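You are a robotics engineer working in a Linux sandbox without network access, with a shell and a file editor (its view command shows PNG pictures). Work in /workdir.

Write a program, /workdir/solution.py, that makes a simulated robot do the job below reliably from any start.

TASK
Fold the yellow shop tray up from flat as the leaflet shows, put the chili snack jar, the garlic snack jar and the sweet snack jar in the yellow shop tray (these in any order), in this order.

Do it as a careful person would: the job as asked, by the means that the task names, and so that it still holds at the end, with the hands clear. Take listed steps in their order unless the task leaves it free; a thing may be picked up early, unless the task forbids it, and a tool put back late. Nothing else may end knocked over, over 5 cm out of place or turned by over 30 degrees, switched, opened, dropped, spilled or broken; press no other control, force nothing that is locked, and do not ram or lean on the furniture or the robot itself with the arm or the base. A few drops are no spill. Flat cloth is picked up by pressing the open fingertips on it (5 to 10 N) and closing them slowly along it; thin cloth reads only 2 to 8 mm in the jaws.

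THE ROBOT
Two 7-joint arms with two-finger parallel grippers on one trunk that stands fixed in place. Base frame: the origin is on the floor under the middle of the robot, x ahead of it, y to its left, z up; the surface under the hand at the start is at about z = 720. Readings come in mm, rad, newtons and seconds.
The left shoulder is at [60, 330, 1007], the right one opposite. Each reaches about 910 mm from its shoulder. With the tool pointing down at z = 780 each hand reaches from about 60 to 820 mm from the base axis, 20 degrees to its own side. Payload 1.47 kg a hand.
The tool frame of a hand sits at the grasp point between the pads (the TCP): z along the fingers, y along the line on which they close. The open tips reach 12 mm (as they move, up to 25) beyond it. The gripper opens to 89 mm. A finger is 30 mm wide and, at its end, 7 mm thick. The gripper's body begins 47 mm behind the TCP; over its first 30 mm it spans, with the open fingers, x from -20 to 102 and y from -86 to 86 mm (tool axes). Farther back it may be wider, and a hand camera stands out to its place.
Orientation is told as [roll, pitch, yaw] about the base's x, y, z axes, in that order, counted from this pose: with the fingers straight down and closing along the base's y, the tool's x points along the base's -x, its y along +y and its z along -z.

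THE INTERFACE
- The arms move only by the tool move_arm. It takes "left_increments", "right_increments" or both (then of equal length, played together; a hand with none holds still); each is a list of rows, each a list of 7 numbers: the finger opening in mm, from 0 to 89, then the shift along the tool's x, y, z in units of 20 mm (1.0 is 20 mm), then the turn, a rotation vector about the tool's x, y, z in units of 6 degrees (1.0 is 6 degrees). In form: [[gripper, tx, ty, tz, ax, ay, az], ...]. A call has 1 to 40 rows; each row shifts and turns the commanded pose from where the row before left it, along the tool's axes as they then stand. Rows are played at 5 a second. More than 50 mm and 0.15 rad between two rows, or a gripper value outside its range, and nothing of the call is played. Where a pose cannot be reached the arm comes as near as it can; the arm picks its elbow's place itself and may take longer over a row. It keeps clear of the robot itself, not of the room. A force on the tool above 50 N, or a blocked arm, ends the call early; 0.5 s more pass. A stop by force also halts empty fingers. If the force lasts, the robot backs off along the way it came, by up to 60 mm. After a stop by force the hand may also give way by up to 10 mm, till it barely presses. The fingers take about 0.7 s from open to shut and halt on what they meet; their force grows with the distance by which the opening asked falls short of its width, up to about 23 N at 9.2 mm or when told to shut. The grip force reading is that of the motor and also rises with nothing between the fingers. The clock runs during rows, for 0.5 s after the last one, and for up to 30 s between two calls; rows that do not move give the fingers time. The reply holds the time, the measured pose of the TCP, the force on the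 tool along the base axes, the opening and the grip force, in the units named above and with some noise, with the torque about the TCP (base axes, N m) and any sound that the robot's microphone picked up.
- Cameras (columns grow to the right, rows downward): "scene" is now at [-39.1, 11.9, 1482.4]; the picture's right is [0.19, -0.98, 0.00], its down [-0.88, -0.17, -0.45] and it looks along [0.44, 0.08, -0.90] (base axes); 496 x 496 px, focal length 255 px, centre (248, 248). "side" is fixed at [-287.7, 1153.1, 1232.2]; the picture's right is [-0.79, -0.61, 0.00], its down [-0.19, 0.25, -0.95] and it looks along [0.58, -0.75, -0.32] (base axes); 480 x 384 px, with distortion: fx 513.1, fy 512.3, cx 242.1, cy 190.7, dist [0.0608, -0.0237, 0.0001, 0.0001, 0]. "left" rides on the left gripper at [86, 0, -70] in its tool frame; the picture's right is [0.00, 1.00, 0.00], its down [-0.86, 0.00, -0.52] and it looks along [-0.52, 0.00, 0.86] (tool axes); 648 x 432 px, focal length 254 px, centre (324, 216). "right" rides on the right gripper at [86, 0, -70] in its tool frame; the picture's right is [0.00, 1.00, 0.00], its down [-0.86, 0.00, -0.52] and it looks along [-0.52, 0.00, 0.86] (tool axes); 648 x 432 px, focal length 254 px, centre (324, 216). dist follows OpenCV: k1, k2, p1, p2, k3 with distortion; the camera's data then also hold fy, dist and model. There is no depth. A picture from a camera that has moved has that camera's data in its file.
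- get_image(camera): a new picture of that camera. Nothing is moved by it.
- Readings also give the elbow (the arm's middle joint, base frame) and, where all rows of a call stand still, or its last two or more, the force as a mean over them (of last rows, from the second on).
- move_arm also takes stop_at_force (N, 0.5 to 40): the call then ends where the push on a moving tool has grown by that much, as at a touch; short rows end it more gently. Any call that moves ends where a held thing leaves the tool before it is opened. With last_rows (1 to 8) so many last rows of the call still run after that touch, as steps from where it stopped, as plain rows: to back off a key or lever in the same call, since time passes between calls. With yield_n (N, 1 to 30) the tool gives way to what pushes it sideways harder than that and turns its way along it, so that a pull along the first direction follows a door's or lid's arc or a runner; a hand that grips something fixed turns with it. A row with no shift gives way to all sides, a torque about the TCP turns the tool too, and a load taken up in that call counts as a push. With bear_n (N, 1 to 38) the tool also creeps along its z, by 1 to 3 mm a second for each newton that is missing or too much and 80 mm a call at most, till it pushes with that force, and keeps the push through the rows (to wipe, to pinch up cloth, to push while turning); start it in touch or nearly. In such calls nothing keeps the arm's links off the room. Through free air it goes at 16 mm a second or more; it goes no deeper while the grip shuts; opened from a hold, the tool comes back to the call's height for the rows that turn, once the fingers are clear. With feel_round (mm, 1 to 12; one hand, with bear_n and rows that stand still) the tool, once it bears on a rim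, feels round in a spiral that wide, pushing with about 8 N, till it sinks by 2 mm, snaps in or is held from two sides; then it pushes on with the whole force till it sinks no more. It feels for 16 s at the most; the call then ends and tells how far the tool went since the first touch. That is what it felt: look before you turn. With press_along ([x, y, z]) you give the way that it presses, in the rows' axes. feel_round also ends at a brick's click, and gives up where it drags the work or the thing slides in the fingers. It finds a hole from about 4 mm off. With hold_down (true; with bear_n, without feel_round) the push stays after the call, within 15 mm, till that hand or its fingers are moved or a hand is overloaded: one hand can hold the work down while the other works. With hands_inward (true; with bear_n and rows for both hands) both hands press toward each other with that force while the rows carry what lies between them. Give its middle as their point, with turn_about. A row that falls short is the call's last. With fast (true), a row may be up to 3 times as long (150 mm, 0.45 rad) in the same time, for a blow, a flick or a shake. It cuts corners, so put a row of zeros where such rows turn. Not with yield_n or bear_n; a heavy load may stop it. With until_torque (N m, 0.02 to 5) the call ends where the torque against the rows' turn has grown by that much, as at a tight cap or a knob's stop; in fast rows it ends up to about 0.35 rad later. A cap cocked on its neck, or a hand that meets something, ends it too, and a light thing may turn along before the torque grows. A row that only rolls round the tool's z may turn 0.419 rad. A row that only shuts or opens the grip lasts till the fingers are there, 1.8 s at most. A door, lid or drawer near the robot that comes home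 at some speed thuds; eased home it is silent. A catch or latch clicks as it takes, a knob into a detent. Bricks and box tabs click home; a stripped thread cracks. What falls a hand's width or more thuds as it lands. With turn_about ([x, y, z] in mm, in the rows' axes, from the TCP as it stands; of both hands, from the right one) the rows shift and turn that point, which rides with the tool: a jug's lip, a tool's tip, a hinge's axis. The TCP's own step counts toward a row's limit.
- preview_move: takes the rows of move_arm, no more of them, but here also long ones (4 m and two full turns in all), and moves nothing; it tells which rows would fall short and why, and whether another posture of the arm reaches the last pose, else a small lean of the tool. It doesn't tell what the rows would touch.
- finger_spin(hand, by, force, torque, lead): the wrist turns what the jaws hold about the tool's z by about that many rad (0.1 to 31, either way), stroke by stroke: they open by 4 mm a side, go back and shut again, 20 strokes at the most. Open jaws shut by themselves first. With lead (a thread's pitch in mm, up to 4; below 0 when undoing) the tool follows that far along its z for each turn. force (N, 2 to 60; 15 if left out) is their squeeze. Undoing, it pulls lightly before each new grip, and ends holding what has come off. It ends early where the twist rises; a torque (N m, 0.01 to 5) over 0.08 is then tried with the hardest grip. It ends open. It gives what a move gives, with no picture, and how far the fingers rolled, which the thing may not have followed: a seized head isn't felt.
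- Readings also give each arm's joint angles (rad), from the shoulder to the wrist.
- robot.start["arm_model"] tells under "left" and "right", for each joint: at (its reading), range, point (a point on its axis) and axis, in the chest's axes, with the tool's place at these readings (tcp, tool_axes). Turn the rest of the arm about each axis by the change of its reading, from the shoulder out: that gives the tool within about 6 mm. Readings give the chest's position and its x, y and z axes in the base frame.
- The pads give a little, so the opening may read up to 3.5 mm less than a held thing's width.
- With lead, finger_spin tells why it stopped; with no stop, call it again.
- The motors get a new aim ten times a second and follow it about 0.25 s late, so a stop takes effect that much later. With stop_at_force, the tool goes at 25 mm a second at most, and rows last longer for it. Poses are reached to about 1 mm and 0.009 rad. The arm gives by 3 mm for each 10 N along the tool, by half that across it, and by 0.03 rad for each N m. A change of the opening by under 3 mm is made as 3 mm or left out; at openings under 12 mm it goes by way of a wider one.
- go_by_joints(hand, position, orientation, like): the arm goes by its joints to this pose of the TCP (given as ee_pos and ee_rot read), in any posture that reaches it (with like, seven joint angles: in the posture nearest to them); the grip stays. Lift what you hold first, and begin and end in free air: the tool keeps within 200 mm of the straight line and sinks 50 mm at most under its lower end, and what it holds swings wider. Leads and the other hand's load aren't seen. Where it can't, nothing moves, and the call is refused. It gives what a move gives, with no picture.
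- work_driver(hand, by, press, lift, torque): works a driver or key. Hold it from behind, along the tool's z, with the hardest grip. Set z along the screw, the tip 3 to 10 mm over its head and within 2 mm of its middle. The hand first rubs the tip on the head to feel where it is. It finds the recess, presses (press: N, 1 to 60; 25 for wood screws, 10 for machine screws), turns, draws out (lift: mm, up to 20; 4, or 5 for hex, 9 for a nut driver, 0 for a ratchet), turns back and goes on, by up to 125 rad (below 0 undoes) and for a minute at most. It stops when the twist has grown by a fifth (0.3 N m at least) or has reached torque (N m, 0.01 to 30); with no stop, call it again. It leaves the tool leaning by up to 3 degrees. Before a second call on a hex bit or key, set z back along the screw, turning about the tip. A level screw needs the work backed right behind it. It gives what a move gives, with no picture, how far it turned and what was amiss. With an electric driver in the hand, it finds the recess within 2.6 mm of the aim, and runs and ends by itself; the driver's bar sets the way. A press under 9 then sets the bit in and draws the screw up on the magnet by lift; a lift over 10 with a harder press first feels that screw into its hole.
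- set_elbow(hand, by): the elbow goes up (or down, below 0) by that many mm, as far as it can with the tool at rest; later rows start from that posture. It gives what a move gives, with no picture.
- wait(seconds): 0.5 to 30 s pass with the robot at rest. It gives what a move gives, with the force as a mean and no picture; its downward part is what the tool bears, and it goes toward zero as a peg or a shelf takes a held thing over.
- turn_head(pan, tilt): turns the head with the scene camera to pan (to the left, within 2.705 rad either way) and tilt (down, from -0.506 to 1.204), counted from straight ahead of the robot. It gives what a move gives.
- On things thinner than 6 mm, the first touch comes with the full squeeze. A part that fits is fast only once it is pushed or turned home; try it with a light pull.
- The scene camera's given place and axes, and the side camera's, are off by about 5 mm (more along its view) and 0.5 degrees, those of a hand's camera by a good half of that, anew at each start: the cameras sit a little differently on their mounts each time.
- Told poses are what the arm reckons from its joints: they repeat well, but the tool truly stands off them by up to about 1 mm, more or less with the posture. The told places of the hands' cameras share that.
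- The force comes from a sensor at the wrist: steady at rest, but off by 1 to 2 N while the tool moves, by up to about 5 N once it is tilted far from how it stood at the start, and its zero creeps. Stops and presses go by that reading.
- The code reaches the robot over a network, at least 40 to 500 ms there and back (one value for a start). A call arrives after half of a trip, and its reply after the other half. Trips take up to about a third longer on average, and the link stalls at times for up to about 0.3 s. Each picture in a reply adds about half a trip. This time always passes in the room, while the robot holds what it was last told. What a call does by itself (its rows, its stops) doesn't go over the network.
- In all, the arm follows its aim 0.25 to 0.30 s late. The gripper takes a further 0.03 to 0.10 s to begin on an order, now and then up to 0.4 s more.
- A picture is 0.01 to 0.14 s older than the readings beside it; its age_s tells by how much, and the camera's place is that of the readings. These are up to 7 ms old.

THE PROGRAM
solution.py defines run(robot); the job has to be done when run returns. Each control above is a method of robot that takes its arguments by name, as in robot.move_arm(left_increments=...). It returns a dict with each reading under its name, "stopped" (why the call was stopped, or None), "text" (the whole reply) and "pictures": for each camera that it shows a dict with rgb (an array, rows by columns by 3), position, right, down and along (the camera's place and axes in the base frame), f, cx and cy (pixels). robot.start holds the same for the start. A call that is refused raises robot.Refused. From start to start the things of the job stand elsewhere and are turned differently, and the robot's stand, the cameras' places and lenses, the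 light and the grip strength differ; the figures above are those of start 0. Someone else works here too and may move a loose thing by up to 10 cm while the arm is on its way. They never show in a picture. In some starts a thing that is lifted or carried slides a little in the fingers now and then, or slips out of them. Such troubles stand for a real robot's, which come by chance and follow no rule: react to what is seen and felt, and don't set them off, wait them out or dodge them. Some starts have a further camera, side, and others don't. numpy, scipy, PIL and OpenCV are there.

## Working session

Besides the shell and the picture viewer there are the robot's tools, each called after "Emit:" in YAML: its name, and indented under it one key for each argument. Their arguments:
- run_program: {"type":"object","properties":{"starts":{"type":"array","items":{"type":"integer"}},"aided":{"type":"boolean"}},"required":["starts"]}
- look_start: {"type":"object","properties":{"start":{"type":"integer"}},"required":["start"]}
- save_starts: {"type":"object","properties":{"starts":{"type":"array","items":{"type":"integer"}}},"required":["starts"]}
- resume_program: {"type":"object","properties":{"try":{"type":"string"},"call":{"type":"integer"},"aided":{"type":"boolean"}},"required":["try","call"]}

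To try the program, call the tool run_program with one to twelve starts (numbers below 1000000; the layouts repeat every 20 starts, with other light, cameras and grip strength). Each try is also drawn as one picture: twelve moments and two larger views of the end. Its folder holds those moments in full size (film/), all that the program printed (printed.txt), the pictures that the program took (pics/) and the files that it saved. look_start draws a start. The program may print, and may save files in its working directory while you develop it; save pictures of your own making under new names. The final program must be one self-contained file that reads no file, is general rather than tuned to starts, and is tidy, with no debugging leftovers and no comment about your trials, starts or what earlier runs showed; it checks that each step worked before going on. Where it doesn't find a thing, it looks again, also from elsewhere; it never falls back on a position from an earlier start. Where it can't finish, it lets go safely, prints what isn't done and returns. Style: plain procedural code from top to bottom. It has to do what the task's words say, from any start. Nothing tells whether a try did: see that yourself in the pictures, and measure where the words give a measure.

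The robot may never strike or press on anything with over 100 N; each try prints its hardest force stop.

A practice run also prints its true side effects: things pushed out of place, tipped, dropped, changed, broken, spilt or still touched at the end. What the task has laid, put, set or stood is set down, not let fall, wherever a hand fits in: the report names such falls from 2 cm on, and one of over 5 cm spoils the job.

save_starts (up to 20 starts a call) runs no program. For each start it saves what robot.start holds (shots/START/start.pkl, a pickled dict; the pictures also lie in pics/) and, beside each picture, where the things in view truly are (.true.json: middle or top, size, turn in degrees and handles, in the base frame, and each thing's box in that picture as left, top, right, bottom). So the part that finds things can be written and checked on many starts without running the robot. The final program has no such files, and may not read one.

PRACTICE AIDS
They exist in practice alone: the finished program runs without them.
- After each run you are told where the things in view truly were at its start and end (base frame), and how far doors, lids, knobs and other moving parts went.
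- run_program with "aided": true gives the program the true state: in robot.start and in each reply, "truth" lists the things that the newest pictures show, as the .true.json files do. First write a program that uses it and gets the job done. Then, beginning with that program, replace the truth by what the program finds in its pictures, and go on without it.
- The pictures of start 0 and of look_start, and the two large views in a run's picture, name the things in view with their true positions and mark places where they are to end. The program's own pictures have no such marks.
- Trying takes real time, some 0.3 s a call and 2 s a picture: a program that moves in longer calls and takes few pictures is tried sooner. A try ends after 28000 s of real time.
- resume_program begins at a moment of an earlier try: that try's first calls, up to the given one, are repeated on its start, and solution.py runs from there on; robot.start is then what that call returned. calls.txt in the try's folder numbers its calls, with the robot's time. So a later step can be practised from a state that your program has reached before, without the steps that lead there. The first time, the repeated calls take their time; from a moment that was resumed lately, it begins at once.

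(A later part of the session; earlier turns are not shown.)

View /workdir/v/a.png

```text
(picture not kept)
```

```bash
cd /workdir && cat > dev/lib1.py <<'EOF'
import re, numpy as np, cv2, pickle
from scipy.spatial.transform import Rotation as Rot
np.set_printoptions(precision=1, suppress=True, linewidth=200)
DOWN = np.diag([-1.0, 1.0, -1.0])
S = {}
X,Y,Z=np.eye(3)
STILL=(None,None,None)
SH={'left':np.array([60,330,1007.]),'right':np.array([60,-330,1007.])}
def unit(v):
    v=np.asarray(v,float); return v/np.linalg.norm(v)
def rot(axis,deg): return Rot.from_rotvec(unit(axis)*np.radians(deg)).as_matrix()
def cs(a): return np.cos(np.radians(a)),np.sin(np.radians(a))
def other(h): return 'left' if h=='right' else 'right'
def pose_of(r,h): return np.array(r[h+'_ee_pos'],float), Rot.from_euler('xyz',r[h+'_ee_rot']).as_matrix()@DOWN
def begin(robot):
    S['robot']=robot; S['last']=robot.start
    for h in ('left','right'):
        p,R=pose_of(robot.start,h); S[h]=(p,R,float(np.clip(robot.start[h+'_width'],0,89)))
        d=SH[h]-p; d[2]=0; S[h+'dir']=unit(0.38*unit(d)-Z)
def path(h,way,step=25,turn=7.5):
    p,R,g=S[h]; out=[]
    for w in way:
        q,Q,k=w[:3]
        q=p if q is None else np.asarray(q,float); Q=R if Q is None else Q; k=g if k is None else k
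        st=w[3] if len(w)>3 else step
        rv=Rot.from_matrix(R.T@Q).as_rotvec()
        n=max(1,int(np.ceil(max(np.linalg.norm(q-p)/st,np.degrees(np.linalg.norm(rv))/turn)-1e-6)))
        for i in range(1,n+1): out.append((p+(q-p)*i/n,R@Rot.from_rotvec(rv*i/n).as_matrix(),k))
        p,R,g=q,Q,k
    return out
def rows_of(h,ps):
    p,R,g=S[h]; rows=[]
    for q,Q,k in ps:
        rows.append([float(k)]+list(map(float,R.T@(q-p)/20))+list(map(float,np.degrees(Rot.from_matrix(R.T@Q).as_rotvec())/6)))
        p,R=q,Q
    return rows
def nearest(line,p,R):
    best=None
    for (a,A,g),(b,B,k) in zip(line,line[1:]):
        d=np.r_[b-a,100*Rot.from_matrix(A.T@B).as_rotvec()]; e=np.r_[p-a,100*Rot.from_matrix(A.T@R).as_rotvec()]
        t=np.clip(d@e/max(d@d,1e-9),0,1); m=np.linalg.norm(e-t*d)
        if best is None or m<best[0]: best=(m,(a+t*d[:3],A@Rot.from_rotvec(t*d[3:]/100).as_matrix(),k))
    return best[1]
def balls(p,R,g):
    B=np.array([[0,s*y,z,r] for s in (1,-1) for y,z,r in ((g/2+5,0,18),(38+g*.31,-50,24),(16,-85,40))]+[[0,0,-135,42],[0,0,-190,42],[0,0,-250,45],[84,0,-75,28],[65,0,-125,25]],float)
    return p+B[:,:3]@R.T,B[:,3]
def move(left=None,right=None,step=25,**kw):
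    P={h:path(h,w,step) if w else [S[h]] for h,w in (('left',left),('right',right))}; m=999
    for i in range(max(map(len,P.values()))):
        (a,r),(b,q)=[balls(*P[h][min(i,len(P[h])-1)]) for h in P]
        m=min(m,(np.linalg.norm(a[:,None]-b,axis=2)-r[:,None]-q).min())
    if m<10: print('  CLOSE %.0f'%m)
    if m<-5: raise SystemExit
    P={h:P[h] for h,w in (('left',left),('right',right)) if w}
    n=max(map(len,P.values()))
    for h in P: P[h]+= [P[h][-1]]*(n-len(P[h]))
    while True:
        r=S['robot'].move_arm(**{h+'_increments':rows_of(h,P[h][:40]) for h in P},**kw)
        S['last']=r
        ex=[l[:150] for l in r['text'].split('\n') if not l.startswith(('left_','right_','time','chest','head','stops so far','left joints','right joints')) and 'as much as was asked' not in l]
        if ex: print('  NOTE',r['time'],ex)
        done=40
        if r['stopped'] and 'left the tool' in r['stopped']: done=min(int(re.search(r'row (\d+)',r['stopped']).group(1))-1,len(P[h])-1)
        for h in P:
            line=[S[h]]+P[h][:40]; S[h]=line[-1]; P[h]=P[h][done:]
            p,R=pose_of(r,h)
            if r['stopped']:
                S[h]=nearest(line,p,R) if 'line' in r['stopped'] else (p,R,S[h][2])
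                if P[h]: P[h]=[(p+(P[h][0][0]-p)/2,R@Rot.from_rotvec(Rot.from_matrix(R.T@P[h][0][1]).as_rotvec()/2).as_matrix(),P[h][0][2])]+P[h]
            elif 'bear_n' in kw:
                q,Q,g=S[h]; d=line[0][1]@unit(kw.get('press_along',Z)); S[h]=(q+d*((p-q)@d),Q,g)
        if not P[h] or r['stopped'] and 'left the tool' not in r['stopped']: break
    if r['stopped'] and 'as was asked' not in r['stopped']: raise SystemExit
    return r
def mv(h,way,**kw): return move(**{h:way},**kw)
def loc(p): return (np.array(p)-S['c'])@S['T']
def locv(p): return np.array(p)@S['T']
def snap(cam): return S['robot'].get_image(camera=cam)
MODEL={'':(0,0),'back wall':(0,83.2),'front wall':(0,-83.2)}
for n,s in (('left',-1),('right',1)):
    MODEL.update({n+' back ear':(s*129.6,81.8),n+' front ear':(s*129.6,-81.8),n+' outer wall':(s*135,0),n+' wall top':(s*164.8,0),n+' inner wall':(s*194.1,0)})
PIV={'back wall':(0,56.5),'front wall':(0,-56.5),'left outer wall':(-108.2,0),'right outer wall':(108.2,0)}
def true_frame(truth,flat):
    A=[];B=[]
    for t in truth:
        n=t['name'][17:]
        if not t['name'].startswith('yellow'): continue
        if n in MODEL and (flat or n==''): A.append(MODEL[n]);B.append(t['centre'][:2])
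        if n in PIV: A.append(PIV[n]);B.append(t['pivot'][:2])
    A=np.array(A,float);B=np.array(B,float)
    if len(A)<2: return None
    a=(A-A.mean(0))@[1,1j]; b=(B-B.mean(0))@[1,1j]; ang=np.angle((b*a.conj()).sum())
    T=rot(Z,np.degrees(ang)); c=np.r_[B.mean(0)-T[:2,:2]@A.mean(0),720.0]
    return c,T
def state(cams=('scene',),tag=''):
    T={}
    for c in cams:
        for t in snap(c).get('truth',[]): T[t['name']]=t
    f=true_frame(T.values(),False)
    s=' '.join(''.join(w[0] for w in n[17:].split())+'=%.1f'%t['now'] for n,t in sorted(T.items()) if abs(t.get('now',0))>1.8)
    if f: s+=' off %s %.1f'%(loc(f[0])[:2],(np.degrees(Rot.from_matrix(S['T'].T@f[1]).as_rotvec()[2])+90)%180-90)
    print('STATE',tag,s); return T
def tipz(g): return np.sqrt(55**2-(g/2-9)**2)-30.04
def ori(cam,along=(0,0,-1)):
    z=unit(along); x=unit(np.array(cam,float)-z*(z@np.array(cam,float))); return np.c_[x,np.cross(z,x),z]
def at(p,Q,g,tool=(0,0,0),step=None):
    R=S['T']@Q; t=np.array(tool,float)+[0,0,tipz(g)]
    w=(S['c']+S['T']@np.array(p,float)-R@t,R,g)
    return w+(step,) if step else w
def where(h,tool=(0,0,0),cmd=False):
    p,R=S[h][:2] if cmd else pose_of(S['last'],h); return loc(p+R@(np.array(tool,float)+[0,0,tipz(S[h][2])]))
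def spin(h,Q):
    def yaw(R):
        a=np.degrees(np.arctan2(-R[0,1],R[1,1])); return (a+45)%360-45 if h=='left' else (a-45)%360-315
    a,b=yaw(S[h][1]),yaw(S['T']@Q)
    return [(None,rot(Z,t)@DOWN,None) for t in np.linspace(a,b,4)[1:]]
def go(h,w):
    sp=spin(h,S['T'].T@w[1]); p=S[h][0]
    return [(p+(w[0]-p)*(i+1)/3,s[1],w[2]) for i,s in enumerate(sp[:2])]+[w]
def force(h): return locv(S['last'][h+'_ft_force'])
def sync(h):
    p,R=pose_of(S['last'],h); S[h]=(p,R,S[h][2])
def toolv(h,d): return list(map(float,S[h][1].T@S['T']@unit(d)))
def shift(h,d,step=None):
    w=(S[h][0]+S['T']@np.array(d,float),None,None)
    return w+(step,) if step else w
def side(h):
    if (S['T'][1,0]<0)!=(h=='right'): S['T']=S['T']@rot(Z,180)
def reframe(T):
    f=true_frame(T.values(),False); h='right' if S['T'][1,0]<0 else 'left'
    if f: S['c'],S['T']=f; side(h)
def rep(h,tag,tool=(0,0,0)): print(tag,'tip',where(h,tool),'F',force(h),end=' ')
def joints(h): return np.degrees(S['last'][h+'_joint angles']).round()
def press(h,p,Q,g,N):
    mv(h,[at([p[0],p[1],4],Q,g,step=15),STILL]); sync(h)
    d=SH[h]-S[h][0]; d[2]=0; d=unit(0.38*unit(d)-Z); S[h+'dir']=d; f0=force(h)
    mv(h,[STILL]*8,bear_n=N,hold_down=True,press_along=list(map(float,S[h][1].T@d)))
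    print('press',h,where(h),force(h)-f0,S['last']['time'],joints('left'),joints('right')); sync(h)
def release(h,up=30):
    for i in range(3):
        f=force(h)
        if f[2]<5: break
        mv(h,[shift(h,[.35*f[0],.35*f[1],0]-S['T'].T@S[h+'dir']*(.42*f[2]+1),4)])
    mv(h,[shift(h,[0,0,5],3),shift(h,[0,0,up],20),STILL]); sync(h)
def drag(x,y,yaw=-90):
    h='left'; Q=ori(X); side('right')
    for k in range(3):
        mv(h,go(h,at([-165,0,60],Q,89))+[at([-165,0,4],Q,89,step=15),STILL]); sync(h)
        mv(h,[STILL]*3,bear_n=10)
        w=where(h,cmd=True)[2]; c=S['c']; a=np.degrees(np.arctan2(S['T'][1,0],S['T'][0,0])); way=[]
        n=int(max(np.hypot(x-c[0],y-c[1])/10,abs(yaw-a)/1.5))+2
        for t in np.linspace(0,1,n+1)[1:]:
            S['c']=np.array([c[0]+(x-c[0])*t,c[1]+(y-c[1])*(min(1,2*t) if y>c[1] else t),720.]); S['T']=rot(Z,a+(yaw-a)*t); way.append(at([-165,0,w],Q,89))
        mv(h,way+[STILL],bear_n=10); print(where(h),force(h),(S['c']-c)@S['T'],yaw-a,end=' ')
        mv(h,[shift(h,[0,0,60],15),STILL]); sync(h)
        reframe(state(('left',)))
        if np.hypot(x-S['c'][0],y-S['c'][1])<12 and abs(np.degrees(np.arctan2(S['T'][1,0],S['T'][0,0]))-yaw)<4: break
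def catch(h,edge,b,Q,g,N,extra=1.5,first=1):
    a=np.cross(b,Z); half=g/2+2; R=rot(a,1)@Q; a=a*first
    one,two=Q.T@(half*a-15*b),Q.T@(-half*a-15*b); Q=R
    yaw=first*np.degrees(2/half); roll=rot(b,-first*np.degrees(3.6/half))
    mv(h,[at(edge+half*a+7*b+4*Z,rot(Z,-yaw)@Q,g,one,20),STILL]); sync(h)
    mv(h,[shift(h,[0,0,-9],1)],stop_at_force=1.5); rep(h,'table',one); w0=where(h,one)[2]
    mv(h,[STILL]*3+[shift(h,[0,0,2.5],1),STILL],bear_n=N,press_along=toolv(h,-b)); rep(h,'in',one); print()
    S[h]=(pose_of(S['last'],h)[0],)+S[h][1:]
    e=where(h,one,True); p=np.r_[e[:2],w0+9.3]-extra*b; q=p-roll@a*2*half
    mv(h,[at(p,rot(Z,-yaw)@roll@Q,g,one,2),at(p,roll@Q,g,one,1.5),at(q,rot(Z,yaw*1.2)@roll@Q,g,two,1.5),at(q,rot(Z,yaw*1.2)@Q,g,two,3),at(q,Q,g,two,2)]); rep(h,'two',two); state((h,))
    return (e-edge)@b
def apart(QL,gl,QR,gr):
    h='right' if S['T'][1,0]<0 else 'left'; o=other(h)
    def out(k,u): return (at([u,0,110],ori(Y),0)[0],None,None)
    move(**{o:[out(o,-140)],h:[out(h,140)]})
    move(**{o:go(o,at([-140,0,110],QL,gl)),h:go(h,at([140,0,110],QR,gr))})
def wall(h,u,hp,N=10,wait=12,top=135.5):
    side(h); o=other(h); g=44; Q=ori(-Y); tool=(-15,0,0)
    apart(ori(Y),89,Q,g)
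    move(**{o:[at([-140,hp[1],100],ori(Y),89)],h:[at([140,-120,90],Q,g,tool)]})
    move(**{o:[at([*hp,70],ori(Y),89)],h:[at([u,-120,50],Q,g,tool)]})
    press(o,hp,ori(Y),89,36); reframe(state((h,)))
    off=catch(h,np.array([u,-109.5,0]),-Y,Q,g,N)
    def edge(a,r=53): c,n=cs(a); return [u,-(56.5+off+r*c+1.5*n),1.5+r*n-1.5*c]
    def wp(a):
        R=rot(X,np.clip((a-20)*.5,0,24)-1)@Q
        return at(edge(a),R,g,(-15,0,-8),6) if a<=70 else at(edge(a,44),R,g,tool,6)
    mv(h,[wp(a) for a in (15,20,25,30)]); rep(h,'30',tool); state((h,))
    mv(h,[wp(a) for a in np.linspace(40,top,10)]+[STILL]*2); rep(h,top,tool); state((h,))
    if np.linalg.norm(force(h))<4: raise SystemExit
    S['last']=S['robot'].wait(seconds=wait)
    mv(h,[wp(a) for a in np.linspace(top,50,7)]+[STILL]*2)
    mv(h,[shift(h,[0,-5,40]),at([140,-110,100],Q,g),STILL]); sync(h); release(o,90); reframe(state((h,)))
def ear(h,s,top=150,wait=1):
    Q=ori(-Y)
    def wp(a,w=6.5):
        c,n=cs(a); d=np.array([c,-s*n,0]); m=np.array([-n,-s*c,0])
        return at(np.array([105,59*s,w])+(32+max(0,a-120)/8)*d-m*(1.5+11*abs(n)+15*abs(c)),Q,0,step=9 if w<20 else 25)
    mv(h,[wp(-22,70),wp(-22)[:3]+(20,)]+[wp(a) for a in np.linspace(0,top,12)]+[STILL]*(5*wait)); rep(h,'ear'); state((h,))
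    mv(h,[wp(a) for a in np.linspace(top,65,5)]+[wp(65,70)]); state((h,))
def holder(h):
    side(h); o=other(h)
    apart(ori(Y),30,ori(-Y),0)
    mv(o,[at([-65,20,70],ori(Y),30)])
    press(o,(-65,20),ori(Y),30,30); reframe(state((h,)))
def raise_flap(h,top=70):
    Q=ori(-X); g=54; tool=(15,0,0)
    mv(h,[at([200,0,100],ori(-Y),g)]); mv(h,go(h,at([228,0,100],Q,g,tool)))
    off=catch(h,np.array([220,0,0.]),X,Q,g,4.5,.8)
    def wp(a,d=0): c,n=cs(a); r=112+off-min(a,30)/12+d; return at([108+r*c+1.5*n,0,1.5+r*n-1.5*c],Q,g,(15,0,-7),8)
    mv(h,[wp(a) for a in (8,15,22,30,40,50,60,top)]+[STILL]*5); rep(h,top,tool); state((h,))
    mv(h,[wp(a) for a in np.linspace(top,25,5)]+[wp(25,15),at([235,0,120],Q,g,tool),STILL]); sync(h); state((h,))
def roll(h,v=0):
    Q=ori(-Y); g=54; o=other(h)
    def A(u,w,g,st=8): return at([u+g/2,v,w],Q,g,step=st)
    def P(c,r,a): return A(c[0]+r*cs(a)[0]+13,c[1]+r*cs(a)[1]-7,g)
    def st(t): rep(h,t); print(S['last'][h+'_width'],end=' '); state((h,))
    mv(h,go(h,A(232,120,0,25))+[A(232,35,0,20)])
    mv(h,[A(108+102*cs(a)[0]+20,102*cs(a)[1]-6,0) for a in (35,45,55,65)]+[P((108,1.5),102,75),P((108,1.5),102,90)]); st('up')
    mv(h,[P((104,56),46,a) for a in (105,115,130,140,150,160)]); st(160)
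    for u,w,k in ((64,52,54),(68,38,48),(76,26,38),(86,16,26)):
        mv(h,[A(u,w,k,4)]); st(w)
    mv(h,[A(97,12,14,3),A(105,10,0,2),STILL,STILL,STILL]); st('shut')
    mv(h,[A(90,10,30),STILL,STILL,A(90,90,30,20)]); st('open')
def first(robot):
    begin(robot); T={t['name']:t for t in robot.start['truth']}
    S['c'],S['T']=true_frame(T.values(),True); return T
def resume(robot,h):
    begin(robot); S['c'],S['T']=true_frame(snap('left')['truth']+snap('right')['truth'],False); side(h)
EOF
cat > dev/e22.py <<'EOF'
def run(robot):
    T=first(robot); j=T['garlic snack jar']['centre']
    drag(max(j[0]-60,370),j[1]+345,-88)
    wall('left',-20,(-100,46)); wall('right',60,(-25,36),N=11)
    for h in ('left','right'):
        holder(h); ear(h,-1); ear(h,1)
        if h=='left': release('right',80)
    raise_flap('right'); roll('right'); release('left',80)
    holder('left'); raise_flap('left'); roll('left'); release('right',80); state(('left','right'))
EOF
cat dev/lib1.py dev/e22.py > solution.py
```

```text
(no output)
```

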